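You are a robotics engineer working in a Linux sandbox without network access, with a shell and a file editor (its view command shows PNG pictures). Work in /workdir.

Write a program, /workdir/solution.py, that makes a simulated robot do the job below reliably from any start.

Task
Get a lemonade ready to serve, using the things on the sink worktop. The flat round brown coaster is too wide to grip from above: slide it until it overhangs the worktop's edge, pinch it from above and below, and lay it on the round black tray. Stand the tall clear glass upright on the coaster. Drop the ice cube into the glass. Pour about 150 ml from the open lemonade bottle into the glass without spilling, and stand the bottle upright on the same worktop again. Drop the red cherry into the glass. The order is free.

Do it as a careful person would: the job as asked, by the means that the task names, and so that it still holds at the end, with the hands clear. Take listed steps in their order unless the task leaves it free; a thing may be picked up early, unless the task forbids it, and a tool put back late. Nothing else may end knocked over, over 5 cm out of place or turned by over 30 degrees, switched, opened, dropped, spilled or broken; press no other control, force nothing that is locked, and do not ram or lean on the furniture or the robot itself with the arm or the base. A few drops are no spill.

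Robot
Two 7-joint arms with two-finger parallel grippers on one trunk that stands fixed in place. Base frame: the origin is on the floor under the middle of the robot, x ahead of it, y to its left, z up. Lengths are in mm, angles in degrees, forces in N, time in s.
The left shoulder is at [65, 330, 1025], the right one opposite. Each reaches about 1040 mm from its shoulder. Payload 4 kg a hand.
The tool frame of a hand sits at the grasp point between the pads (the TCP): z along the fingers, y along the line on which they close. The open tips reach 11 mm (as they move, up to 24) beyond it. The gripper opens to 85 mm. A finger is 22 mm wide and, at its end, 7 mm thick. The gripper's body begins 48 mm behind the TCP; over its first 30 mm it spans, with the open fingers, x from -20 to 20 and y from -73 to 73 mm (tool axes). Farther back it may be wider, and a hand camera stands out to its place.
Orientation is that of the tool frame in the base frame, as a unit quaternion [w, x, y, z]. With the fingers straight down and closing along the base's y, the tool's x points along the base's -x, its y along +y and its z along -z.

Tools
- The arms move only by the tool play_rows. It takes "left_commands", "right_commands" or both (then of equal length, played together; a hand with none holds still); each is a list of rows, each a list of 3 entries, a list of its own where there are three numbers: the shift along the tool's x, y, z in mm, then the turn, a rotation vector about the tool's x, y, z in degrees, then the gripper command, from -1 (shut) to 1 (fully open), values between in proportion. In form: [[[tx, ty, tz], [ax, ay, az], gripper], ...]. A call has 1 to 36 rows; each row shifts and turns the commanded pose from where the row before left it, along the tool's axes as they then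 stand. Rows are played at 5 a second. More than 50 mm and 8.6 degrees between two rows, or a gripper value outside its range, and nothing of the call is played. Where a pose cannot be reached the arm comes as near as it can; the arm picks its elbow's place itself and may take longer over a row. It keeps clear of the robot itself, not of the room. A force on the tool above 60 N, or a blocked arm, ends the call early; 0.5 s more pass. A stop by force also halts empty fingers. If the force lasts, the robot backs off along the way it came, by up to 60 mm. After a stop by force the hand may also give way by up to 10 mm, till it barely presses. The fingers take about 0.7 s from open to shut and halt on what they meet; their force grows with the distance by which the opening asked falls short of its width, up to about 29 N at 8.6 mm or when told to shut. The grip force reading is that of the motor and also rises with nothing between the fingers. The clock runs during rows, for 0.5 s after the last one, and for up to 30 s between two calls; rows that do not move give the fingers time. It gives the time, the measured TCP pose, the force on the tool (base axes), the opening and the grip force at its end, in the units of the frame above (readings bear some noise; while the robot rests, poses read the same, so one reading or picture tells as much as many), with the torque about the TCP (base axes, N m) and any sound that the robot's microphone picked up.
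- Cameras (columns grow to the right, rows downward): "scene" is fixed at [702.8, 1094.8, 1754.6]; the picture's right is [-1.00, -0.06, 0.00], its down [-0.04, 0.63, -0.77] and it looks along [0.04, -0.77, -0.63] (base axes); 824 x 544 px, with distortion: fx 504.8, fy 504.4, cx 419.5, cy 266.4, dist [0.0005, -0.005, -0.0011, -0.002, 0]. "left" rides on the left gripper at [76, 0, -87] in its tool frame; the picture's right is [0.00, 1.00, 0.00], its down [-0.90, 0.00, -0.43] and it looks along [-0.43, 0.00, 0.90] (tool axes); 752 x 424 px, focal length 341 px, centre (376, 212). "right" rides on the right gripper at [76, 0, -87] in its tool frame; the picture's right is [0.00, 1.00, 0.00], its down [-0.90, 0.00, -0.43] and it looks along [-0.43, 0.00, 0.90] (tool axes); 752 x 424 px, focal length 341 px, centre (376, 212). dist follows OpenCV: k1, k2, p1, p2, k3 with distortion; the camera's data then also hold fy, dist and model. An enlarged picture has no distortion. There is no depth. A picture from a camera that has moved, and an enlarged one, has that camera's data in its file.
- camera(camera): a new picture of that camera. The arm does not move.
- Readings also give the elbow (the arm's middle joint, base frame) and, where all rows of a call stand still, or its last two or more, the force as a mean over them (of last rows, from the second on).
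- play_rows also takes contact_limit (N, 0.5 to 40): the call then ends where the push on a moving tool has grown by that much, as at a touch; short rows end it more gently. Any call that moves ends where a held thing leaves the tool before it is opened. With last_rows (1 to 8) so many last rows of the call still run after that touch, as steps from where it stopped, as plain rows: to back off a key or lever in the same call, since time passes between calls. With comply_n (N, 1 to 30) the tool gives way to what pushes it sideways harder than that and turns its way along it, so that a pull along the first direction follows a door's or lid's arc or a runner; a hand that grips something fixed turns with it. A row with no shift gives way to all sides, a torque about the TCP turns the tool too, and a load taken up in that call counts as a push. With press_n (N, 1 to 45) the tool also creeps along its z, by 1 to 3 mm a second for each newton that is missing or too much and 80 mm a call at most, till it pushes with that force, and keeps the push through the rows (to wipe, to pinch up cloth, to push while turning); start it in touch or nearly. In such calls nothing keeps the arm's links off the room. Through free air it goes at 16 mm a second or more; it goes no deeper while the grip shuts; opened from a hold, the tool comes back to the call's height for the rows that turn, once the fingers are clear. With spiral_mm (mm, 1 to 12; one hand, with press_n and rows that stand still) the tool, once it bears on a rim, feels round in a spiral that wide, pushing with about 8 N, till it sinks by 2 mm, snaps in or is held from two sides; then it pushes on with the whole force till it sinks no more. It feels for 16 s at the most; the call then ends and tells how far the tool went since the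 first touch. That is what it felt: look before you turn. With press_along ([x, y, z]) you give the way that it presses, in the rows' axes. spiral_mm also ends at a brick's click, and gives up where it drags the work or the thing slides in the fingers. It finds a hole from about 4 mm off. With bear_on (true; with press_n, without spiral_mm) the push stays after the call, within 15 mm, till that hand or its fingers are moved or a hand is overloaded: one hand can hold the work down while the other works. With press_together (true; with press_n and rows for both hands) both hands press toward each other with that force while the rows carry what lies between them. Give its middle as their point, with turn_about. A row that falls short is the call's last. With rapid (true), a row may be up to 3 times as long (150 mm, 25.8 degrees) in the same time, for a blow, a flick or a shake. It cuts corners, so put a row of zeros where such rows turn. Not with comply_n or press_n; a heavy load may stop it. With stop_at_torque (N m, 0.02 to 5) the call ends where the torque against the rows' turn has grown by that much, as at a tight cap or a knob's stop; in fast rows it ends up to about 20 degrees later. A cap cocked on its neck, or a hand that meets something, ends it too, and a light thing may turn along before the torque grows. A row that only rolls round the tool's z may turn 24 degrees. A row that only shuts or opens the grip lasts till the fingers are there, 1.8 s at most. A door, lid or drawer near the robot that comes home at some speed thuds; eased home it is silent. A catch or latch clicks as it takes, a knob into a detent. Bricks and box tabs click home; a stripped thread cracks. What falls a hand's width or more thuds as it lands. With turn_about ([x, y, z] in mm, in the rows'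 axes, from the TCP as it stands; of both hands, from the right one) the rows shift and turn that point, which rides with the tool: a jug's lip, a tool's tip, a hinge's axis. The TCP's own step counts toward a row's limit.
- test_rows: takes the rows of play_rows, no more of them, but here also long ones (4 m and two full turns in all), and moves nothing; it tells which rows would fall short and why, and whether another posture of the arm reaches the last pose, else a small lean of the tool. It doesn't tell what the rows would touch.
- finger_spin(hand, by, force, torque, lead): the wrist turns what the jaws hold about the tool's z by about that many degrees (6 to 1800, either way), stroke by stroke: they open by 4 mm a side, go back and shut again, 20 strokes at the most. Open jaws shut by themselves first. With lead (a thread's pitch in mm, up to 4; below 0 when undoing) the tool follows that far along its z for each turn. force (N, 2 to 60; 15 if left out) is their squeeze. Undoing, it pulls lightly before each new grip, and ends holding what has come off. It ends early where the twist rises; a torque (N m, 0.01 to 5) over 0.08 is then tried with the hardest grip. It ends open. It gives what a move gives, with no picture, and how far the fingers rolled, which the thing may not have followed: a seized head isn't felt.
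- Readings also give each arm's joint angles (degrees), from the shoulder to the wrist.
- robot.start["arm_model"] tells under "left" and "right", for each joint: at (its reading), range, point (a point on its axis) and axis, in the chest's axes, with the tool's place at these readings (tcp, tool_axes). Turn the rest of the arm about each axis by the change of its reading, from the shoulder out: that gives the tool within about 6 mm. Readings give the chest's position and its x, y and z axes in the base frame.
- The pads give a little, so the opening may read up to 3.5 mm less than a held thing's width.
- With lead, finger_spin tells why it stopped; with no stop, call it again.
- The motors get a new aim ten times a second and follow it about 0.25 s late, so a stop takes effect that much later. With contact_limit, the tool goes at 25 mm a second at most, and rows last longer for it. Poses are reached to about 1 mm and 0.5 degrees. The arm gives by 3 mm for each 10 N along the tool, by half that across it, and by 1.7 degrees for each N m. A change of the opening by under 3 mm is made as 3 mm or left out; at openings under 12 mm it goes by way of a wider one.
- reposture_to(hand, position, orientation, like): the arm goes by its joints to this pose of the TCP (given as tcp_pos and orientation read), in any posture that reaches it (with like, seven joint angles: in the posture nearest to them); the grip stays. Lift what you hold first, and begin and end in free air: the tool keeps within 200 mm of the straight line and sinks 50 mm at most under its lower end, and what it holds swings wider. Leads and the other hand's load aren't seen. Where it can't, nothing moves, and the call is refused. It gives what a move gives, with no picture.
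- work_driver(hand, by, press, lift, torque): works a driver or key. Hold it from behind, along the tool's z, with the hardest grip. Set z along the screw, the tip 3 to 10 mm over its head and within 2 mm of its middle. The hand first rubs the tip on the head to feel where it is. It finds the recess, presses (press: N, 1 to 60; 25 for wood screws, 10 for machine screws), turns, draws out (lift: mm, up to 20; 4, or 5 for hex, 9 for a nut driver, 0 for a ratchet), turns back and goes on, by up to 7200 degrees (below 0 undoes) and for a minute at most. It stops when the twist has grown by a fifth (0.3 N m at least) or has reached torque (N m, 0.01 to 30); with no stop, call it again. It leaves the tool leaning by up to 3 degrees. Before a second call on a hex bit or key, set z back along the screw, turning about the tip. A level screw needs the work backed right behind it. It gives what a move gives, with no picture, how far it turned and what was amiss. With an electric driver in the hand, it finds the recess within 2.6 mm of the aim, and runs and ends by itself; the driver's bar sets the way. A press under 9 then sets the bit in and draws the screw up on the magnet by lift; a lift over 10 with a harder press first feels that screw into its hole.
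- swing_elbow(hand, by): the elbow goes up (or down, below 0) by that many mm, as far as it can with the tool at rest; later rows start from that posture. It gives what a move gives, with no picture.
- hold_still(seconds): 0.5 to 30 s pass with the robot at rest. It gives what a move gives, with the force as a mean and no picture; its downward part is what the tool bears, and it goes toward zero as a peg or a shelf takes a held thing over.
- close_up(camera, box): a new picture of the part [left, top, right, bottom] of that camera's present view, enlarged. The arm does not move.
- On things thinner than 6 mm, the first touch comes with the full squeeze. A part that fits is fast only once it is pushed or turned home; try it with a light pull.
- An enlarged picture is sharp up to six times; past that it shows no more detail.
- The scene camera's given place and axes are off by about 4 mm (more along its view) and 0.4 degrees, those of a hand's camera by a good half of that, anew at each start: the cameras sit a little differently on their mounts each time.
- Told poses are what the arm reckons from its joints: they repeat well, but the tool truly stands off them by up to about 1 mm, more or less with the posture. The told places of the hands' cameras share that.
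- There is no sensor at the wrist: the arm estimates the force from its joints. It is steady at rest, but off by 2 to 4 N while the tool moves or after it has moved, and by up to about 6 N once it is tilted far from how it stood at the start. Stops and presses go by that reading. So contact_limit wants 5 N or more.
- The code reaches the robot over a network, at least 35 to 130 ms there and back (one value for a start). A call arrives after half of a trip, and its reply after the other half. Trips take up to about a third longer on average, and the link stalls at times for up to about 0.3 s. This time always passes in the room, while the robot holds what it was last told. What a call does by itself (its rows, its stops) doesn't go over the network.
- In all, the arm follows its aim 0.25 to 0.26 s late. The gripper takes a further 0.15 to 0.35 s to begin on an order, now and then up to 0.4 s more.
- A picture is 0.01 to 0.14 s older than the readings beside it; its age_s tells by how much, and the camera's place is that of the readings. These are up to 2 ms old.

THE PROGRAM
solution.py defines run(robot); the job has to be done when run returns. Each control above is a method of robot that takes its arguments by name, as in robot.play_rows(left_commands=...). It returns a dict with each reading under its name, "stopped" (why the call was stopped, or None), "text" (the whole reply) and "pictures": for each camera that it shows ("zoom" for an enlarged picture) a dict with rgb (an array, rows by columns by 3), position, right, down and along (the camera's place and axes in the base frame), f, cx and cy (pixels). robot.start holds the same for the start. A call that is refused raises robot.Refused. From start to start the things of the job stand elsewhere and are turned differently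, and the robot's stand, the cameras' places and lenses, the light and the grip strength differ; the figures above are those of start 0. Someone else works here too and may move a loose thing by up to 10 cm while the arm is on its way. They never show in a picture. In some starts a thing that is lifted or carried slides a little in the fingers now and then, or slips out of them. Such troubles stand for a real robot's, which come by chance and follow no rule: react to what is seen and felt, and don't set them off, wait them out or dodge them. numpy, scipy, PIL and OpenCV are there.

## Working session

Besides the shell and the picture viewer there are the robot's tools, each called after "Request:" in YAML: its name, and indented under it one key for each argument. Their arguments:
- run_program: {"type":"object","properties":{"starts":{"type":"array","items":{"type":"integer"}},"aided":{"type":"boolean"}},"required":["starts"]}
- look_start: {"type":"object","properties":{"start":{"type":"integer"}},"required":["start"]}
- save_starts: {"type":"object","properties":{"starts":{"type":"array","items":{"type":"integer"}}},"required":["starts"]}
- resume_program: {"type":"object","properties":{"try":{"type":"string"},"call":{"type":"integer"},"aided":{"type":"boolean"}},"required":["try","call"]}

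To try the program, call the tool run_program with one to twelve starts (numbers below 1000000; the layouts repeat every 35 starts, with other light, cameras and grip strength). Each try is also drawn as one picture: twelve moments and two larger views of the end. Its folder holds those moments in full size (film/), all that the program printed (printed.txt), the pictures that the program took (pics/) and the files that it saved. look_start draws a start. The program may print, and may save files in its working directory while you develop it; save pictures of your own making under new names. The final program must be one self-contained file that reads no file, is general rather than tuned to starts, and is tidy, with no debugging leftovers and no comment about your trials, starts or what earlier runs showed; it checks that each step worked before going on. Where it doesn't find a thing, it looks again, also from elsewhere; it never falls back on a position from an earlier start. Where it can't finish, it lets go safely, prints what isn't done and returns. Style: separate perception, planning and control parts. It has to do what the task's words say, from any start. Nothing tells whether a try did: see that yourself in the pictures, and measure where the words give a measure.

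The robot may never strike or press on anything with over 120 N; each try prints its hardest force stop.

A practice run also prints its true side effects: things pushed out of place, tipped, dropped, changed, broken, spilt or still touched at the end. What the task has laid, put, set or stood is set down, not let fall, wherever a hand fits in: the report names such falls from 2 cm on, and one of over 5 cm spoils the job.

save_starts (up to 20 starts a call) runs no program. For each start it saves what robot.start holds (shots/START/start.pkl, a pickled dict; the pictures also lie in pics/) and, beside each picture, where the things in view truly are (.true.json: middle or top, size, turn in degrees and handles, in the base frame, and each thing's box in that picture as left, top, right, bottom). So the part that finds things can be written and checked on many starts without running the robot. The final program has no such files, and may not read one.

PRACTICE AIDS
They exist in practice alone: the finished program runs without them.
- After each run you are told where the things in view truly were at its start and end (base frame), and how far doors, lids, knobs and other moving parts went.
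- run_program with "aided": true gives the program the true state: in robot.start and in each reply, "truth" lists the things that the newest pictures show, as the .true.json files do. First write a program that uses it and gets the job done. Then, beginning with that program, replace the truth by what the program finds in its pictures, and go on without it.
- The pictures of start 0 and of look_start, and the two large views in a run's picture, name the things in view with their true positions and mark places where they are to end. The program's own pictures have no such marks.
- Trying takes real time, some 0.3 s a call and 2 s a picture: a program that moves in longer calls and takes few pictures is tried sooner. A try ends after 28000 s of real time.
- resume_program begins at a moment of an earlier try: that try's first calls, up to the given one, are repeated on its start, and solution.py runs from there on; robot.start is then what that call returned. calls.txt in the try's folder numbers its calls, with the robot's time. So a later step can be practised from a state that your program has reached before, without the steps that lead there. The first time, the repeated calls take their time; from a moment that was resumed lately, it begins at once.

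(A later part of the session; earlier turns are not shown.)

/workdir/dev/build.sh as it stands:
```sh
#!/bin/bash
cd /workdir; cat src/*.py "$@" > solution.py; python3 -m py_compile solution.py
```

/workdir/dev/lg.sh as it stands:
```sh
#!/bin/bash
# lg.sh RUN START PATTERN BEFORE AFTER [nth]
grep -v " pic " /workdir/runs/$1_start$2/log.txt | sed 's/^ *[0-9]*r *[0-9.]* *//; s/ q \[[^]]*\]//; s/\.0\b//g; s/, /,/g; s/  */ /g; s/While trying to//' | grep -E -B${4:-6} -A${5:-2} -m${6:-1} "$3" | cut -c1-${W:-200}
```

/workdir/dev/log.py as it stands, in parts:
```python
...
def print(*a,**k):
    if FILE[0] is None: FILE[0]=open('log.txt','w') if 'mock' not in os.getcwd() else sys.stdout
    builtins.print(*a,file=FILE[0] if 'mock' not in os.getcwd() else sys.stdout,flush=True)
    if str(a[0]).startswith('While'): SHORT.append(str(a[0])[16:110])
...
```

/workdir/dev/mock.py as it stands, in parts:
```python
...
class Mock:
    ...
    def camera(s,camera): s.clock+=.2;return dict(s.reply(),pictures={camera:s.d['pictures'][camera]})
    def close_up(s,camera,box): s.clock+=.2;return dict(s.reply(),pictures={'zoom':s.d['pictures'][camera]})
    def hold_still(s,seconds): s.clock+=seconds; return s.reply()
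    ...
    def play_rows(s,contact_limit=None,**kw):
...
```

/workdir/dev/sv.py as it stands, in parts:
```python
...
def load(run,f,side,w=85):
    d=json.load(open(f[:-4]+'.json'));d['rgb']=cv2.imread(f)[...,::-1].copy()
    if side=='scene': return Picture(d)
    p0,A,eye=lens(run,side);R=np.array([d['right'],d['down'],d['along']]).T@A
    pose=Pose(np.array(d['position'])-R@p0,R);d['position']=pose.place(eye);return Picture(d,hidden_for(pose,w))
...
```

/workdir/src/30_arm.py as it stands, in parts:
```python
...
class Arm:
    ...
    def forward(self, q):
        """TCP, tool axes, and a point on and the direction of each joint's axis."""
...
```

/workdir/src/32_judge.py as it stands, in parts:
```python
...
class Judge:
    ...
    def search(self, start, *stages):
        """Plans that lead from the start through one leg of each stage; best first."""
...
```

```bash
cd /workdir && cat runs/014_start21/printed.txt | cut -c1-200; python3 - <<'E'
import json,glob
for f in sorted(glob.glob('shots/*/pics/*scene*.true.json'))[:35:3]:
    for t in json.load(open(f)) if isinstance(json.load(open(f)),list) else json.load(open(f))['things']:
        if 'cherry' in t['name']: print(f.split('/')[1],{k:v for k,v in t.items() if k!='box'})
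E
cat > solution.py <<'E'
import numpy as np
def run(robot):
    def show(t,r,k='right'):
        print(t,r['clock'],np.round(r[k+'_tcp_pos'],1).tolist(),np.round(r[k+'_wrist_force']).tolist(),'w',r[k+'_gripper_width'],r[k+'_finger_force'],(r.get('stopped') or '')[:60])
    g=lambda w:[[0,0,0],[0,0,0],2*w/85-1]
    show('start',robot.start)
    for w in (28,24,21,18):
        show('close %s'%w,robot.play_rows(right_commands=[g(w)]))
        show('  still',robot.hold_still(seconds=.5))
    show('up',robot.play_rows(right_commands=[[[5,0,-5],[0,0,0],2*18/85-1]]*6))
    r=robot.close_up(camera='right',box=[276,200,476,424])
E
```

```text
close 373.5 [559.0, -132.0, 938.0] [-1.0, 1.0, 1.0] w 26.4 1.6   
  still 374.6 [559.0, -132.0, 938.0] [-1.0, 1.0, 1.0] w 17.7 0.0   
  still 375.6 [559.0, -132.0, 938.0] [-1.0, 1.0, 1.0] w 17.7 0.1   
open 377.0 [559.0, -132.0, 938.0] [-1.0, 1.0, 1.0] w 56.3 0.1   
close 378.4 [559.0, -132.0, 938.0] [-1.0, 1.0, 1.0] w 17.7 0.0   
  still 379.4 [559.0, -132.0, 938.0] [-1.0, 1.0, 1.0] w 17.7 0.0   
  still 380.4 [559.0, -132.0, 938.0] [-1.0, 1.0, 1.0] w 17.7 0.0   
open 381.8 [559.0, -132.0, 938.0] [-1.0, 1.0, 1.0] w 56.3 0.0   
close 383.0 [559.0, -132.0, 938.0] [-1.0, 1.0, 1.0] w 17.7 0.0   
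  still 384.0 [559.0, -132.0, 938.0] [-1.0, 1.0, 1.0] w 17.7 0.0   
  still 385.1 [559.0, -132.0, 938.0] [-1.0, 1.0, 1.0] w 17.7 0.0   
open 386.5 [559.0, -132.0, 938.0] [-1.0, 1.0, 1.0] w 56.3 0.0   
close 387.9 [559.0, -132.0, 938.0] [-1.0, 1.0, 1.0] w 17.7 0.0   
  still 388.9 [559.0, -132.0, 938.0] [-1.0, 1.0, 1.0] w 17.7 0.1   
  still 390.0 [559.0, -132.0, 938.0] [-1.0, 1.0, 1.0] w 17.7 0.2   
open 391.3 [559.0, -132.0, 938.0] [-1.0, 1.0, 1.0] w 56.3 0.0   
0 {'name': 'cocktail cherry', 'centre': [610.0, -130.0, 919.0], 'size': [21.0, 20.0, 19.0], 'yaw': 180.0, 'tilt': 0, 'foot_top_z': [910.0, 929.0]}
11 {'name': 'cocktail cherry', 'centre': [660.0, -180.0, 919.0], 'size': [21.0, 20.0, 19.0], 'yaw': 180.0, 'tilt': 0, 'foot_top_z': [910.0, 929.0]}
14 {'name': 'cocktail cherry', 'centre': [610.0, -30.0, 919.0], 'size': [21.0, 20.0, 19.0], 'yaw': 180.0, 'tilt': 0, 'foot_top_z': [910.0, 929.0]}
17 {'name': 'cocktail cherry', 'centre': [560.0, -230.0, 919.0], 'size': [21.0, 20.0, 19.0], 'yaw': 180.0, 'tilt': 0, 'foot_top_z': [910.0, 929.0]}
2 {'name': 'cocktail cherry', 'centre': [660.0, -130.0, 919.0], 'size': [21.0, 20.0, 19.0], 'yaw': 180.0, 'tilt': 0, 'foot_top_z': [910.0, 929.0]}
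22 {'name': 'cocktail cherry', 'centre': [660.0, -230.0, 919.0], 'size': [21.0, 20.0, 19.0], 'yaw': 180.0, 'tilt': 0, 'foot_top_z': [910.0, 929.0]}
25 {'name': 'cocktail cherry', 'centre': [610.0, -80.0, 919.0], 'size': [21.0, 20.0, 19.0], 'yaw': 180.0, 'tilt': 0, 'foot_top_z': [910.0, 929.0]}
28 {'name': 'cocktail cherry', 'centre': [610.0, -180.0, 919.0], 'size': [21.0, 20.0, 19.0], 'yaw': 180.0, 'tilt': 0, 'foot_top_z': [910.0, 929.0]}
30 {'name': 'cocktail cherry', 'centre': [560.0, -180.0, 919.0], 'size': [21.0, 20.0, 19.0], 'yaw': 180.0, 'tilt': 0, 'foot_top_z': [910.0, 929.0]}
33 {'name': 'cocktail cherry', 'centre': [560.0, -130.0, 919.0], 'size': [21.0, 20.0, 19.0], 'yaw': 180.0, 'tilt': 0, 'foot_top_z': [910.0, 929.0]}
5 {'name': 'cocktail cherry', 'centre': [560.0, -130.0, 919.0], 'size': [21.0, 20.0, 19.0], 'yaw': -180.0, 'tilt': 0, 'foot_top_z': [910.0, 929.0]}
8 {'name': 'cocktail cherry', 'centre': [560.0, -130.0, 919.0], 'size': [21.0, 20.0, 19.0], 'yaw': 180.0, 'tilt': 0, 'foot_top_z': [910.0, 929.0]}
```

Request:
resume_program:
  try: "012_start21"
  call: 265
  aided: true

```text
start 21: the program ran to its end; ended at 382 s after 10 calls; force stops 0; side effects: cherry is still touched; picture: runs/015_start21/film.png
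truly, at the start (base frame, mm): coaster middle [621.0, -270.0, 913.0], turned -93.0 degrees; round tray middle [720.0, 50.0, 922.0], turned 180.0 degrees; tall glass middle [806.0, -328.0, 985.0], turned -97.0 degrees; ice cube middle [569.0, 324.0, 922.0], turned -161.0 degrees; lemonade bottle middle [719.0, 519.0, 1026.0], turned -140.0 degrees; right sink unit worktop top [788.0, 90.0, 910.0], turned -90.0 degrees; cocktail cherry middle [560.0, -130.0, 919.0], turned 180.0 degrees
truly, at the end (base frame, mm): coaster middle [724.0, 48.0, 917.0], turned -104.0 degrees; round tray middle [720.0, 50.0, 922.0], turned 180.0 degrees; tall glass middle [721.0, 49.0, 995.0], turned -53.0 degrees; ice cube middle [570.0, 324.0, 922.0], turned -91.0 degrees; lemonade bottle middle [719.0, 519.0, 1026.0], turned -140.0 degrees; right sink unit worktop top [788.0, 90.0, 910.0], turned -90.0 degrees; cocktail cherry middle [564.0, -128.0, 962.0], turned -180.0 degrees; spray bottle middle [988.0, -110.0, 1045.0], turned -120.0 degrees
truly, parts that move: sink unit cupboard door turns from 0 (shut) to 94 (open) degrees: 0 at the start, 0 to 0 on the way, 0 at the end
start 370.6 [559.4, -132.3, 938.2] [-1.0, 1.0, 1.0] w 56.0 0.0 
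close 28 371.8 [559.3, -132.3, 938.2] [-1.0, 1.0, 1.0] w 28.1 0.0 
  still 372.8 [559.3, -132.3, 938.2] [-1.0, 1.0, 1.0] w 28.1 0.0 
close 24 374.1 [559.3, -132.3, 938.2] [-1.0, 1.0, 1.0] w 24.1 0.1 
  still 375.1 [559.3, -132.3, 938.2] [-1.0, 1.0, 1.0] w 24.1 0.1 
close 21 376.4 [559.3, -132.3, 938.2] [-1.0, 1.0, 1.0] w 20.9 0.0 
  still 377.5 [559.3, -132.3, 938.2] [-1.0, 1.0, 1.0] w 20.9 0.0 
close 18 378.7 [559.3, -132.3, 938.2] [-1.0, 1.0, 1.0] w 19.1 3.6 
  still 379.8 [559.3, -132.3, 938.2] [-1.0, 1.0, 1.0] w 19.1 3.8 
up 381.5 [562.3, -129.8, 980.9] [-2.0, 1.0, 0.0] w 19.1 3.6
```

```bash
cd /workdir && for s in 0 3 15; do echo "== $s"; W=190 dev/lg.sh 012 $s "cherry into the glass:.*(gone|left|stopped)" 5 3 2; done
```

```text
== 0
 drop the cherry into the glass: the glass is not in sight.
582.8 l play 15 [538,49,1192] F [0,1,4] w 85.1 0 cherry[-1,-1,-2] t15 
 inspect 204 glass [770. 49. 920.] True 0.72 0.45 [-2,0,0]
588 l play 15 [290,657,1269] F [2,3,-1] w 85.1 0 cherry[-1,-1,-2] t15 
593 r play 15 [614,-34,1043] F [-1,-3,-3] w 17.1 0.1 cherry[-77,-87,-102] t130 stopped in row 15 (right hand): the held thing left the tool; the commanded pose is now the measured one ['hear
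 drop the cherry into the glass: the right hand was stopped: stopped in row 15 (right hand): the held thing left the tool; the commanded pose is now the measured one.
 truth: cherry [544,-117,924] -> [544,-143,919] tilt 100
594.4 r play 1 [614,-34,1043] F [0,-3,-3] w 45.1 0 
596.2 r play 4 [477,-30,1024] F [0,-3,-3] w 85.1 0.1 
== 3
 look 67 approach:cherry 0.75 0.03 err [3,2,0]
254.2 r play 4 [542,-255,973] F [0,-1,2] w 56.4 0.1 
258.4 r play 18 [560,-232,939] F [1,0,2] w 56.4 0.1 
259.7 r play 1 [560,-232,939] F [1,0,2] w 19.2 4.9 
261.4 r play 23 [560,-232,1015] F [0,1,0] w 17.2 0.1 cherry[-4,-5,-78] t0 stopped in row 5 (right hand): the held thing left the tool; the commanded pose is now the measured one ['stopped in
 drop the cherry into the glass: the right hand was stopped: stopped in row 5 (right hand): the held thing left the tool; the commanded pose is now the measured one.
262.9 r play 1 [560,-232,1015] F [0,0,0] w 45.2 0 
266.5 r play 14 [289,-658,1269] F [-1,-1,-1] w 85.2 0 
273.1 l repo 0 [421,-192,1270] F [0,2,1] w 85.2 0.1 
== 15
 look 100 approach:cherry 0.73 0.02 err [2,5,0]
377.9 r play 4 [542,-202,975] F [-1,-1,-2] w 56.4 0 ['head pan,tilt: [3.4,45]']
382.1 r play 18 [557,-179,940] F [0,1,-1] w 56.4 0 ['head pan,tilt: [3.4,45]']
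383.5 r play 1 [558,-179,940] F [0,0,2] w 18.4 2.1 ['head pan,tilt: [3.4,45]']
389.2 r play 23 [561,-71,1045] F [1,1,1] w 18.4 1.6 cherry[-2,-2,-2] t15 ['head pan,tilt: [3.4,45]']
 drop the cherry into the glass: the right hand was stopped: its load is gone.
 truth: cherry [566,-69,1026] -> [661,-109,923] tilt 100
390.7 r play 1 [561,-71,1044] F [1,1,2] w 45.3 0.1 ['head pan,tilt: [3.4,45]']
397.3 r play 16 [287,-657,1269] F [1,3,1] w 85.1 0.1 ['head pan,tilt: [3.4,45]']
--
 look 108 approach:cherry 0.67 0.08 err [1,5,5]
425.4 r play 4 [646,-133,978] F [1,1,0] w 55.9 0.1 ['head pan,tilt: [3.4,45]']
429.6 r play 18 [661,-108,944] F [0,0,1] w 55.9 0.1 ['head pan,tilt: [3.4,45]']
431 r play 1 [661,-107,944] F [0,0,0] w 19.1 3.7 ['head pan,tilt: [3.4,45]']
433.7 r play 23 [661,-108,1112] F [1,1,-1] w 17.2 0.1 cherry[131,19,-169] t175 stopped in row 9 (right hand): the held thing left the tool; the commanded pose is now the measured one ['head 
 drop the cherry into the glass: the right hand was stopped: stopped in row 9 (right hand): the held thing left the tool; the commanded pose is now the measured one.
435.1 r play 1 [660,-108,1112] F [1,1,-2] w 45.3 0 ['head pan,tilt: [3.4,45]']
438 r play 8 [516,-106,1024] F [2,1,1] w 85.1 0.1 ['head pan,tilt: [3.4,45]']
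440.8 r play 6 [558,-1,1024] F [1,0,1] w 85.1 0 ['head pan,tilt: [3.4,45]']
```

```bash
cd /workdir && cat > solution.py <<'E'
import numpy as np
def run(robot):
    def show(t,r,k='right'):
        print(t,r['clock'],'w',r[k+'_gripper_width'],r[k+'_finger_force'],(r.get('stopped') or '')[:60])
    g=lambda w:[[0,0,0],[0,0,0],2*w/85-1]
    for w in (23,17.5,30,23,17,30,17.5,40,17.5,56,17.5):
        show('close %s'%w,robot.play_rows(right_commands=[g(w)]))
E
```

```text
(no output)
```

Request:
resume_program:
  try: "012_start21"
  call: 265

```text
start 21: the program ran to its end; ended at 384 s after 11 calls; force stops 0; side effects: cherry is still touched; picture: runs/016_start21/film.png
truly, at the start (base frame, mm): coaster middle [621.0, -270.0, 913.0], turned -93.0 degrees; round tray middle [720.0, 50.0, 922.0], turned 180.0 degrees; tall glass middle [806.0, -328.0, 985.0], turned -97.0 degrees; ice cube middle [569.0, 324.0, 922.0], turned -161.0 degrees; lemonade bottle middle [719.0, 519.0, 1026.0], turned -140.0 degrees; right sink unit worktop top [788.0, 90.0, 910.0], turned -90.0 degrees; cocktail cherry middle [560.0, -130.0, 919.0], turned 180.0 degrees
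truly, at the end (base frame, mm): coaster middle [724.0, 48.0, 917.0], turned -104.0 degrees; round tray middle [720.0, 50.0, 922.0], turned 180.0 degrees; tall glass middle [721.0, 49.0, 995.0], turned -53.0 degrees; ice cube middle [570.0, 324.0, 922.0], turned -91.0 degrees; lemonade bottle middle [719.0, 519.0, 1026.0], turned -140.0 degrees; right sink unit worktop top [788.0, 90.0, 910.0], turned -90.0 degrees; cocktail cherry middle [561.0, -131.0, 920.0], turned -179.0 degrees; sink unit cupboard door middle [527.0, -53.0, 515.0], turned to 0.0 degrees (shut 0.0, open 94.0); spray bottle middle [988.0, -110.0, 1045.0], turned -120.0 degrees
truly, parts that move: sink unit cupboard door turns from 0 (shut) to 94 (open) degrees: 0 at the start, 0 to 0 on the way, 0 at the end
close 23 372.0 w 22.9 0.0 
close 17.5 372.9 w 18.8 12.4 
close 30 374.3 w 29.6 0.1 
close 23 375.4 w 22.9 0.1 
close 17 376.6 w 18.8 6.4 
close 30 377.8 w 30.4 0.0 
close 17.5 379.0 w 19.1 5.2 
close 40 380.1 w 40.3 0.0 
close 17.5 381.3 w 19.1 4.6 
close 56 382.6 w 56.3 0.0 
close 17.5 383.8 w 19.1 4.6
```

```bash
cd /workdir && cat > solution.py <<'E'
import numpy as np
def run(robot):
    k='right'
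    f=lambda r:'%.2f:%s/%s'%(r['clock']-t0,r[k+'_gripper_width'],r[k+'_finger_force'])
    g=lambda w,d=0:[[0,d,0],[0,0,0],2*w/85-1]
    r=robot.start;d=0.3
    for a,b in ((21,18),(21,18),(21,18),(21,18),(21,18),(23,17.5),(23,17.5),(23,17.5),(23,17.5),(50,17.5),(60,17.5),(70,17.5),(70,17.5)):
        if a<25: robot.play_rows(right_commands=[g(28)])
        r=robot.play_rows(right_commands=[g(a)]);t0=r['clock'];d=-d
        o=[f(robot.play_rows(right_commands=[g(b,d)]))]
        for i in range(4):
            o.append(f(robot.camera(camera='scene')))
        print(a,b,*o)
E
```

```text
(no output)
```

Request:
resume_program:
  try: "012_start21"
  call: 265
  aided: true

```text
start 21: the program crashed; ended at 374 s after 4 calls; force stops 0; side effects: cherry is still touched; picture: runs/017_start21/film.png
truly, at the start (base frame, mm): coaster middle [621.0, -270.0, 913.0], turned -93.0 degrees; round tray middle [720.0, 50.0, 922.0], turned 180.0 degrees; tall glass middle [806.0, -328.0, 985.0], turned -97.0 degrees; ice cube middle [569.0, 324.0, 922.0], turned -161.0 degrees; lemonade bottle middle [719.0, 519.0, 1026.0], turned -140.0 degrees; right sink unit worktop top [788.0, 90.0, 910.0], turned -90.0 degrees; cocktail cherry middle [560.0, -130.0, 919.0], turned 180.0 degrees
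truly, at the end (base frame, mm): coaster middle [724.0, 48.0, 917.0], turned -104.0 degrees; round tray middle [720.0, 50.0, 922.0], turned 180.0 degrees; tall glass middle [721.0, 49.0, 995.0], turned -53.0 degrees; ice cube middle [570.0, 324.0, 922.0], turned -91.0 degrees; lemonade bottle middle [719.0, 519.0, 1026.0], turned -140.0 degrees; right sink unit worktop top [788.0, 90.0, 910.0], turned -90.0 degrees; cocktail cherry middle [561.0, -131.0, 920.0], turned -180.0 degrees; sink unit cupboard door middle [527.0, -53.0, 515.0], turned to 0.0 degrees (shut 0.0, open 94.0); spray bottle middle [988.0, -110.0, 1045.0], turned -120.0 degrees
truly, parts that move: sink unit cupboard door turns from 0 (shut) to 94 (open) degrees: 0 at the start, 0 to 0 on the way, 0 at the end
Traceback (most recent call last):
  File "solution.py", line 12, in run
    o.append(f(robot.camera(camera='scene')))
             ~^^^^^^^^^^^^^^^^^^^^^^^^^^^^^^
  File "solution.py", line 4, in <lambda>
    f=lambda r:'%.2f:%s/%s'%(r['clock']-t0,r[k+'_gripper_width'],r[k+'_finger_force'])
                             ~^^^^^^^^^
KeyError: 'clock'
```

```bash
cd /workdir && cat > solution.py <<'E'
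import numpy as np
def run(robot):
    k='right'
    f=lambda r:'%.2f:%s/%s'%(r['clock']-t0,r[k+'_gripper_width'],r[k+'_finger_force'])
    g=lambda w,d=0:[[0,d,0],[0,0,0],2*w/85-1]
    r=robot.start;d=0.3
    for a,b,n in ((21,18,10),(23,17.5,10),(35,17.5,6),(50,17.5,6),(60,17.5,6)):
        o=[]
        for i in range(n):
            if a<22: robot.play_rows(right_commands=[g(28)])
            r=robot.play_rows(right_commands=[g(a)]);t0=r['clock'];d=-d
            o.append(f(robot.play_rows(right_commands=[g(b,d)])))
            if i==n-1: o.append('then '+f(robot.hold_still(seconds=.5)))
        print(a,b,*o)
E
```

```text
(no output)
```

Request:
resume_program:
  try: "012_start21"
  call: 265
  aided: true

```text
start 21: the program ran to its end; ended at 483 s after 91 calls; force stops 0; side effects: cherry is still touched; picture: runs/018_start21/film.png
truly, at the start (base frame, mm): coaster middle [621.0, -270.0, 913.0], turned -93.0 degrees; round tray middle [720.0, 50.0, 922.0], turned 180.0 degrees; tall glass middle [806.0, -328.0, 985.0], turned -97.0 degrees; ice cube middle [569.0, 324.0, 922.0], turned -161.0 degrees; lemonade bottle middle [719.0, 519.0, 1026.0], turned -140.0 degrees; right sink unit worktop top [788.0, 90.0, 910.0], turned -90.0 degrees; cocktail cherry middle [560.0, -130.0, 919.0], turned 180.0 degrees
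truly, at the end (base frame, mm): coaster middle [724.0, 48.0, 917.0], turned -104.0 degrees; round tray middle [720.0, 50.0, 922.0], turned 180.0 degrees; tall glass middle [721.0, 49.0, 995.0], turned -53.0 degrees; ice cube middle [570.0, 324.0, 922.0], turned -91.0 degrees; lemonade bottle middle [719.0, 519.0, 1026.0], turned -140.0 degrees; right sink unit worktop top [788.0, 90.0, 910.0], turned -90.0 degrees; cocktail cherry middle [561.0, -130.0, 919.0], turned 179.0 degrees; sink unit cupboard door middle [527.0, -53.0, 515.0], turned to 0.0 degrees (shut 0.0, open 94.0); spray bottle middle [988.0, -110.0, 1045.0], turned -120.0 degrees
truly, parts that move: sink unit cupboard door turns from 0 (shut) to 94 (open) degrees: 0 at the start, 0 to 0 on the way, 0 at the end
21 18 1.30:19.1/3.8 1.30:19.1/4.4 1.30:19.1/4.5 1.20:19.1/3.9 1.30:19.1/4.6 1.20:19.1/4.5 1.20:19.1/4.3 1.30:19.1/4.4 1.30:19.1/4.3 1.30:19.1/3.9 then 2.30:19.1/4.9
23 17.5 1.10:19.1/3.7 1.00:19.1/4.4 1.20:19.1/4.5 1.00:19.1/4.6 0.90:19.1/4.0 1.10:19.1/3.9 1.20:19.1/4.5 1.40:19.1/4.0 1.20:19.1/4.2 1.10:19.1/4.3 then 2.20:19.1/4.2
35 17.5 1.20:19.1/4.1 1.20:19.1/4.0 1.20:19.1/3.9 1.10:19.1/4.4 2.00:18.8/6.6 1.10:19.1/5.3 then 2.20:19.1/5.6
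50 17.5 1.40:19.1/4.9 1.40:19.1/4.1 1.40:19.1/3.8 2.70:19.7/2.0 1.30:18.0/0.4 1.40:17.7/1.9 then 2.40:17.7/1.6
60 17.5 1.50:17.7/1.6 1.30:18.0/1.5 1.50:18.0/1.2 1.40:17.7/2.2 1.40:18.0/0.2 1.90:17.7/2.3 then 3.00:17.7/1.8
```

```bash
cd /workdir && cat runs/013_start26/printed.txt | cut -c1-330; grep -v " pic " runs/012_start26/log.txt | sed 's/^ *[0-9]*r *[0-9.]* *//; s/\.0\b//g; s/, /,/g; s/  */ /g' | grep -B8 -A6 -m1 "blocked" | cut -c1-260; sed -n 283,292p runs/012_start26/calls.txt
```

```text
every row is in reach
go 466.5 [803.0, -318.0, 1012.0] [-0.0, 2.0, -2.0] w 58.1 35.5 [42.0, 70.0, 1.0, 46.0, -0.0, -23.0, -1.0] stopped in row 3 (left hand): the arm was blocked; the comma ["left joints allow a turn about the tool's z of: [350.0, -340.0]", 'stopped in row 3 (left hand): the arm was blocked; the commanded pose is now the measured one'
still 469.0 [803.0, -318.0, 1012.0] [0.0, 2.0, -1.0] w 58.1 35.1 [42.0, 70.0, 1.0, 46.0, -0.0, -23.0, -1.0]  []
every row is in reach
go 470.0 [773.0, -345.0, 1012.0] [1.0, 3.0, -2.0] w 58.1 35.2 [46.0, 69.0, 5.0, 48.0, -8.0, -24.0, 3.0]  ["left joints allow a turn about the tool's z of: [360.0, -340.0]"]
every row is in reach
go 471.0 [742.0, -372.0, 1012.0] [1.0, 2.0, -3.0] w 58.1 35.3 [51.0, 69.0, 8.0, 49.0, -16.0, -24.0, 6.0]  ["left joints allow a turn about the tool's z of: [360.0, -330.0]"]
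455.6 l play 1 [802,-318,1010] F [1,2,-1] w 58.1 35.3 q [41,71,1,47,0,-28,-1] 
463.1 r repo 0 [345,-591,1270] F [0,-2,0] w 85 0.2 q [-107,14,-19,108,-77,102,122] bottle[-1,2,0] t0 
464.6 r play 4 [343,-590,1114] F [0,-4,4] w 85 0.1 q [-105,32,-18,121,-69,91,150] bottle[-1,2,0] t0 
 look 115 pour:glass 0.63 0.25 err [-4,0,0]
 truth: coaster [536,-526,917] -> [428,-615,917] tilt 0
 truth: tray [580,-509,922] -> [470,-598,922] tilt 0
 truth: glass [537,-525,995] -> [428,-614,995] tilt 0
 truth: cherry [539,-518,943] -> [431,-607,943] tilt 100
469.1 l play 14 [632,-473,1025] F [1,2,-4] w 58.1 34.8 q [47,70,-13,45,23,-21,-9] bottle[-1,2,0] t2 stopped in row 14 (left hand): the arm was blocked; the commanded pose is now the measured one ['stopped in row 14 (left hand): the arm was blocked; the command
While trying to pour the lemonade: the left hand was stopped: stopped in row 14 (left hand): the arm was blocked; the commanded pose is now the measured one.
470.1 r play 1 [343,-590,1114] F [0,-3,3] w 85 0.1 q [-105,32,-18,121,-69,91,150] bottle[-1,2,1] t2 
 look 117 pour:glass 0.63 0.27 err [11,3,-10] MOVED cherry [-96. -87. -10.] err [8,-4,-4] MOVED glass [-96. -87. -10.] err [11,3,-10]
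While trying to pour the lemonade: the glass is not where it was.
472.1 r play 3 [237,-635,1104] F [-1,-5,3] w 85 0 q [-119,32,-10,121,-64,97,153] bottle[-1,2,1] t2 
 look 119 pour:glass 0.58 0.29 err [19,5,-10]
283 451.8 s close_up
284 453.0 s play_rows
285 455.6 s play_rows
286 463.1 s reposture_to
287 464.6 s play_rows
288 464.6 s test_rows
289 464.7 s camera
290 464.8 s close_up
291 465.3 s test_rows
292 469.1 s play_rows
```

View /workdir/runs/013_start26/film.png

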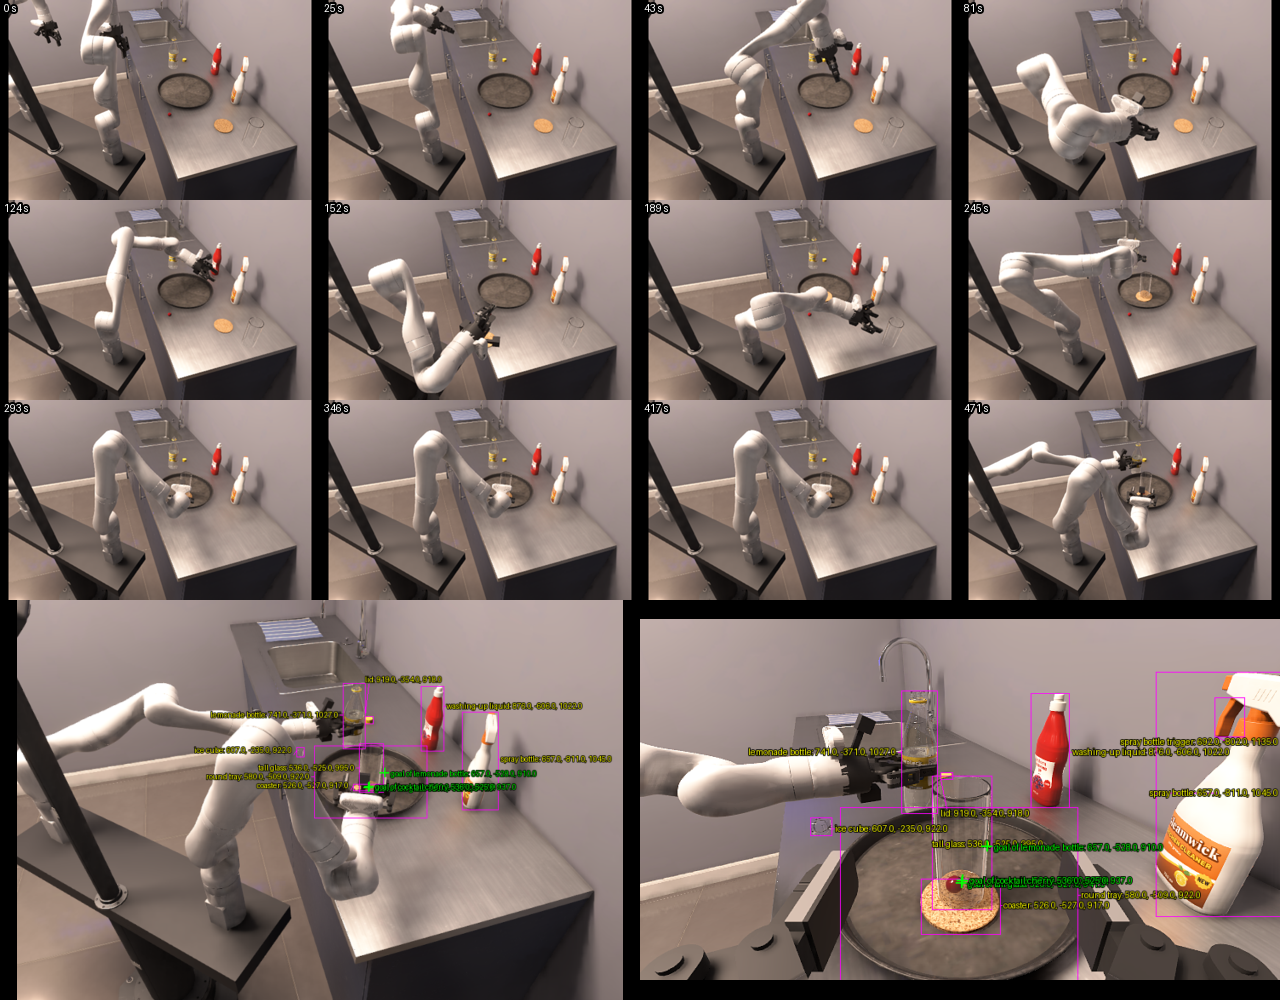

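```bash
cd /workdir && dev/build.sh && cat > dev/t_moment.py <<'E'
import re,glob,pickle,sys,os
sys.path.insert(0,'/workdir');from solution import *
st=pickle.load(open('shots/0/start.pkl','rb'))
arms={s[0]:Arm(st['arm_model'][s],st['chest position'],st['chest axes']) for s in SIDES}
rows=[];F={}
for f in sorted(glob.glob('runs/0*/log.txt')+glob.glob('runs/0*/printed.txt')):
    last={}
    for l in open(f):
        m=re.search(r' ([lr]) (play|repo|hold) *\d+ \[(.*?)\] F \[(.*?)\] w (\S+) (\S+) q \[(.*?)\] ?(\w*)',l)
        if not m: continue
        s=m[1];q=np.array(eval('['+m[7]+']'),float);p=eval('['+m[3]+']');a=arms[s]
        tcp,_,j,ax=a.forward(q[None]);name=m[8] if float(m[6])>2 and m[8] in WIDTHS else ''
        lever=lambda x: abs(np.cross(x-j[0,1],-UP)@ax[0,1])
        load={'bottle':.65,'glass':.3}.get(name,0)
        M=1.96*lever(j[0,3])+2*lever(j[0,5])+(1+load)*lever(tcp[0])
        if name and p[2]>1050: F.setdefault(name,[]).append(eval('['+m[4]+']')[2])
        rise=p[2]-last.get(s,p)[2];last[s]=p
        rows.append((round(M),name,round(lever(tcp[0])),rise,f.split('/')[1],'BLOCK' if 'blocked' in l else ''))
for n in ('bottle','glass','coaster',''):
    print(n,np.median(F.get(n,[0])))
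    for r in sorted({r for r in rows if r[1]==n},reverse=True)[:9]: print('  ',r)
print([r for r in rows if r[5]][:30])
E
python3 dev/t_moment.py
```

```text
bottle -2.0
   (3767, 'bottle', 975, -14, '012_start26', 'BLOCK')
   (3756, 'bottle', 985, -36, '012_start26', '')
   (3742, 'bottle', 978, 15, '012_start26', 'BLOCK')
   (3740, 'bottle', 984, 34, '012_start26', 'BLOCK')
   (2918, 'bottle', 805, 27, '012_start5', '')
   (2917, 'bottle', 805, 66, '012_start5', '')
   (2897, 'bottle', 781, -9, '012_start5', '')
   (2897, 'bottle', 781, -44, '012_start5', '')
   (2890, 'bottle', 778, 2, '012_start5', '')
glass -3.0
   (2987, 'glass', 814, -55, '012_start13', '')
   (2952, 'glass', 815, 0, '012_start13', '')
   (2725, 'glass', 818, -54, '012_start5', '')
   (2672, 'glass', 820, -2, '012_start5', '')
   (2653, 'glass', 806, -56, '012_start0', '')
   (2580, 'glass', 803, 0, '012_start0', '')
   (2469, 'glass', 755, -54, '012_start21', '')
   (2457, 'glass', 719, -55, '012_start29', '')
   (2456, 'glass', 754, -53, '012_start8', '')
coaster 0.0
   (2381, 'coaster', 774, -186, '012_start0', '')
   (2248, 'coaster', 755, 260, '012_start0', '')
   (2142, 'coaster', 702, -65, '012_start8', '')
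   (2104, 'coaster', 707, -66, '012_start15', '')
   (2065, 'coaster', 680, -1, '012_start8', '')
   (2054, 'coaster', 674, 1, '012_start8', '')
   (2051, 'coaster', 694, -65, '012_start21', '')
   (2044, 'coaster', 669, 1, '012_start8', '')
   (2044, 'coaster', 669, 0, '012_start8', '')
 0.0
   (3116, '', 985, 1, '012_start26', '')
   (3116, '', 985, 0, '012_start26', '')
   (3036, '', 963, -1, '012_start26', '')
   (2955, '', 942, -32, '012_start26', '')
   (2942, '', 932, -26, '009_start6', '')
   (2932, '', 931, 0, '009_start6', '')
   (2924, '', 933, -18, '009_start6', '')
   (2910, '', 934, 54, '009_start6', '')
   (2851, '', 809, -243, '012_start13', '')
[(3742, 'bottle', 978, 15, '012_start26', 'BLOCK'), (3767, 'bottle', 975, -14, '012_start26', 'BLOCK'), (3740, 'bottle', 984, 34, '012_start26', 'BLOCK')]
```

```bash
cd /workdir && grep -h " hold " runs/012_*/log.txt | sed 's/^ *[0-9]*r *[0-9.]* *//; s/ q \[[^]]*\]//' | cut -c1-110 | head -12; for s in 13 5 26; do grep -v " pic " runs/012_start$s/log.txt | grep -E "(glass|bottle)\[" | sed 's/^ *[0-9]*r *[0-9.]* *//; s/\.0\b//g; s/, /,/g; s/  */ /g' | cut -c1-130 | head -7; done; python3 - <<'E'
import pickle,numpy as np
for s in (0,4,26):
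    st=pickle.load(open(f'shots/{s}/start.pkl','rb'));print(s,st['chest position'],np.round(st['arm_model']['left']['point'][1]))
E
```

```text
272.9 r hold  0 [611, -79, 1114] F [0, -5, -3] w 85.1 0.1 bottle[-2, -2, 2] t60  
285.5 r hold  0 [611, -79, 1114] F [0, -5, -3] w 85.1 0.1 bottle[-2, -1, 2] t60  
296.3 r hold  0 [611, -79, 1114] F [0, -5, -3] w 85.1 0.1 bottle[-2, -2, 2] t60  
345.6 r hold  0 [611, -79, 1114] F [0, -5, -3] w 85.1 0.1 bottle[-2, -1, 2] t60  
772.9 r hold  0 [609, -79, 1114] F [0, -6, -5] w 85.1 0.1   
636.2 r hold  0 [554, 33, 1114] F [-1, 1, -1] w 85.3 0.1 bottle[-1, -1, 0] t60  
648.1 r hold  0 [554, 33, 1114] F [-1, 1, -1] w 85.3 0.1 bottle[0, -1, 1] t60  
659.2 r hold  0 [554, 33, 1114] F [-1, 1, -1] w 85.3 0.0 bottle[0, -1, 0] t60  
709.8 r hold  0 [587, -143, 1114] F [2, 1, 0] w 85.1 0.0 bottle[3, 3, -3] t60  ['head pan, tilt: [3.4, 45.0]']
721.9 r hold  0 [587, -143, 1114] F [2, 1, 0] w 85.1 0.1 bottle[3, 3, -2] t60  ['head pan, tilt: [3.4, 45.0]']
While trying to drop the cherry into the glass: the fingers shut to 23 mm and did not hold the cherry.
While trying to drop the cherry into the glass: the fingers shut to 17 mm and did not hold the cherry.
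192.2 r play 24 [563,0,1064] F [2,1,-3] w 61.9 26.5 q [35,39,-37,112,113,88,-140] glass[-3,1,-1] t0 
195.4 r play 10 [725,146,1064] F [0,0,-4] w 61.9 26.8 q [40,58,-31,64,116,73,-114] glass[-2,0,-1] t0 
201.3 r play 29 [724,146,1009] F [1,1,0] w 61.9 26.9 q [41,63,-30,66,119,74,-120] glass[-2,1,0] t0 stopped in row 26 (right hand):
587.7 r repo 0 [554,34,1271] F [1,0,-1] w 85.3 0.2 q [26,6,-13,117,-8,-34,8] bottle[0,0,0] t0 
589 r play 4 [555,34,1113] F [-1,1,-2] w 85.3 0.1 q [28,27,-13,131,-5,-68,8] bottle[0,0,1] t0 
594.1 l play 18 [752,254,1077] F [3,0,-2] w 57.2 26.9 q [-40,58,-64,115,6,-55,46] bottle[-1,0,1] t0 
597.4 l play 12 [751,255,1059] F [2,-2,-1] w 57.2 26.4 q [-31,50,-46,116,13,-59,72] bottle[0,-1,0] t45 
198.9 r play 13 [735,-178,1064] F [1,-2,-2] w 62 29.6 q [-11,34,-18,113,27,-45,-5] glass[1,0,0] t0 
203.1 r play 10 [800,34,1062] F [2,-3,-4] w 61.5 28.5 q [20,44,-10,89,-4,-33,10] glass[1,0,-1] t0 
208.8 r play 29 [801,33,1008] F [0,-2,0] w 61.5 28.8 q [20,50,-10,91,-3,-40,10] glass[0,0,0] t0 stopped in row 26 (right hand): th
608.8 r play 20 [625,-66,1114] F [1,-2,0] w 85.2 0 q [8,28,-18,129,3,-65,7] bottle[1,0,1] t0 
615.8 l play 23 [841,134,1076] F [2,2,-5] w 57.2 29.9 q [17,46,13,95,18,-54,-20] bottle[1,0,0] t0 
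619.3 l play 12 [841,134,1058] F [3,2,-4] w 57.5 30.1 q [27,50,30,96,16,-59,13] bottle[0,-1,0] t45 
622 l play 5 [847,148,1049] F [1,1,-4] w 57.5 29.6 q [28,53,35,95,17,-61,23] bottle[0,-1,0] t60 
197.9 r play 23 [442,-722,1074] F [-1,-2,-2] w 61.6 35 q [66,-47,118,92,150,-54,-80] glass[0,1,1] t0 
201.1 r play 10 [536,-525,1073] F [-1,-4,-2] w 61.6 35.5 q [72,-40,101,119,130,-21,-73] glass[0,0,1] t0 
206.9 r play 29 [535,-525,1017] F [0,0,-1] w 61.6 35.7 q [76,-51,102,124,131,-10,-66] glass[1,0,1] t0 stopped in row 26 (right han
463.1 r repo 0 [345,-591,1270] F [0,-2,0] w 85 0.2 q [-107,14,-19,108,-77,102,122] bottle[-1,2,0] t0 
464.6 r play 4 [343,-590,1114] F [0,-4,4] w 85 0.1 q [-105,32,-18,121,-69,91,150] bottle[-1,2,0] t0 
469.1 l play 14 [632,-473,1025] F [1,2,-4] w 58.1 34.8 q [47,70,-13,45,23,-21,-9] bottle[-1,2,0] t2 stopped in row 14 (left hand):
470.1 r play 1 [343,-590,1114] F [0,-3,3] w 85 0.1 q [-105,32,-18,121,-69,91,150] bottle[-1,2,1] t2 
0 [0.0, -0.1, 1024.8] [ 65. 330.   0.]
4 [0.1, -0.0, 1024.8] [ 65. 328.   0.]
26 [0.1, -0.1, 1024.9] [ 65. 328.   0.]
```

```bash
cd /workdir && grep -v " pic " runs/012_start26/log.txt | sed 's/^ *[0-9]*r *[0-9.]* *//; s/\.0\b//g; s/, /,/g; s/  */ /g; s/While trying to//' | awk '/206.9 r play 29/{f=1} f{print; n++} n>32{exit}' | cut -c1-210; echo; W=200 dev/lg.sh 012 8 "tray is not in sight" 5 6 1; echo; W=200 dev/lg.sh 012 21 "watch the glass" 6 3 1
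```

```text
206.9 r play 29 [535,-525,1017] F [0,0,-1] w 61.6 35.7 q [76,-51,102,124,131,-10,-66] glass[1,0,1] t0 stopped in row 26 (right hand): the force on the tool changed by as much as was asked; the commanded pose no
208.1 r play 1 [535,-525,1017] F [0,-1,1] w 85 0.1 q [76,-51,102,124,131,-10,-66] 
210.2 r play 8 [423,-562,1081] F [0,-2,1] w 85 0.1 q [50,-37,99,121,138,-40,-73] 
 look 56 stand:coaster 0.72 0.27 err [-2,1,0]
 look 58 stand:glass 0.76 0.27 err [-2,0,0]
 drop the ice into the glass: no way was found to take the ice.
 drop the ice into the glass: no way was found to take the ice.
 drop the ice into the glass: no way was found to take the ice.
 drop the ice into the glass: no way was found to take the ice.
 drop the ice into the glass: no way was found to take the ice.
 drop the ice into the glass: no way was found to take the ice.
 drop the ice into the glass: no way was found to take the ice.
 drop the ice into the glass: no way was found to take the ice.
 drop the ice into the glass: no way was found to take the ice.
 drop the ice into the glass: no way was found to take the ice.
242.6 r play 5 [355,-519,1269] F [0,-1,0] w 56.2 0.1 q [9,-26,62,104,140,-70,-99] 
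258.9 r repo 0 [238,-659,1271] F [-1,-2,0] w 56.2 0.1 q [-103,2,-4,81,-47,100,126] 
260.7 r play 6 [201,-588,1015] F [1,-3,-2] w 56.2 0 q [-102,13,-6,113,-33,80,135] 
 look 60 approach:cherry 0.77 0.07 err [1,1,0]
262.2 r play 3 [237,-570,957] F [1,-3,-1] w 56.2 0.1 q [-97,17,-8,122,-37,66,138] 
 look 62 approach:cherry 0.76 0.05 err [1,0,0]
264.1 r play 4 [310,-535,973] F [1,-3,1] w 56.2 0.1 q [-88,12,-13,124,-43,61,128] 
268.2 r play 18 [336,-523,938] F [0,-2,0] w 56.2 0.2 q [-84,17,-16,128,-48,52,131] 
269.4 r play 1 [336,-523,939] F [0,-2,0] w 19.1 4.8 q [-84,17,-16,128,-48,52,131] 
271.8 r play 8 [366,-577,1042] F [0,0,1] w 18.7 4.6 q [-91,15,-15,118,-57,68,127] cherry[-2,0,-1] t15 
 look 64 drop:glass 0.34 0.26 err [-2,0,0]
 drop the cherry into the glass: the glass is not in sight.
274.2 l play 1 [290,658,1271] F [0,0,-1] w 85 0.1 q [-30,0,25,69,0,92,1] cherry[-2,0,-1] t15 
281.6 l repo 0 [369,-361,1270] F [0,2,1] w 85 0 q [82,28,8,58,36,43,-47] cherry[-2,-1,-1] t15 
282.5 l play 2 [369,-359,1192] F [1,3,0] w 85 0 q [86,29,15,73,44,30,-60] cherry[-2,0,-1] t15 
 inspect 66 glass [ 535. -525. 920.] True 0.67 0.55 [0,2,0]
284.6 l play 2 [369,-360,1270] F [0,2,-1] w 85 0.1 q [81,28,8,59,36,42,-47] cherry[-2,0,-1] t15 
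291.4 l repo 0 [290,658,1270] F [0,-1,-2] w 85 0.1 q [-29,0,26,69,0,92,0] cherry[-2,0,-1] t15 

143.6 r play 9 [428,-174,913] F [0,-4,0] w 50.4 0 
145.6 r play 7 [441,-182,914] F [0,-3,-1] w 50.4 0 
147.2 r play 1 [441,-182,914] F [0,-3,-1] w 6 40.9 
152.4 r play 21 [696,38,1050] F [-3,0,0] w 6 40.5 coaster[0,-1,-1] t40 
 look 31 lay_coaster:tray 0.22 0.18 err [1,1,0]
 lay the coaster on the tray: the tray is not in sight.
159.5 l repo 0 [373,165,1270] F [0,0,-3] w 85.2 0.1 coaster[1,-1,-1] t40 
161.9 l play 9 [586,52,1001] F [-2,1,-2] w 85.2 0.1 coaster[1,-1,-1] t40 
 inspect 33 tray [721. 51. 910.] True 0.36 0.22 [1,2,0]
166.6 l play 17 [290,657,1268] F [0,1,-1] w 85.2 0 coaster[1,-1,-1] t40 
169.2 r play 9 [697,38,1051] F [-3,0,0] w 6 41 coaster[1,-1,0] t40 
 look 35 lay_coaster:tray 0.20 0.19 err [1,2,0]

531.4 l play 2 [680,508,1024] F [-1,0,-2] w 85.3 0.1 
 look 144 approach:bottle 0.56 0.19 err [1,0,0]
532.6 l play 1 [700,515,1017] F [-2,0,-2] w 85.3 0 
 look 146 approach:bottle 0.45 0.13 err [1,0,0]
533.9 l play 2 [720,520,1009] F [-1,-1,-1] w 85.3 0 
535.6 l play 1 [719,520,1010] F [-1,-2,-1] w 55.1 38.5 
 pour the lemonade: no way was found to watch the glass.
 pour the lemonade: no way was found to watch the glass.
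 pour the lemonade: no way was found to watch the glass.
 pour the lemonade: no way was found to watch the glass.
```

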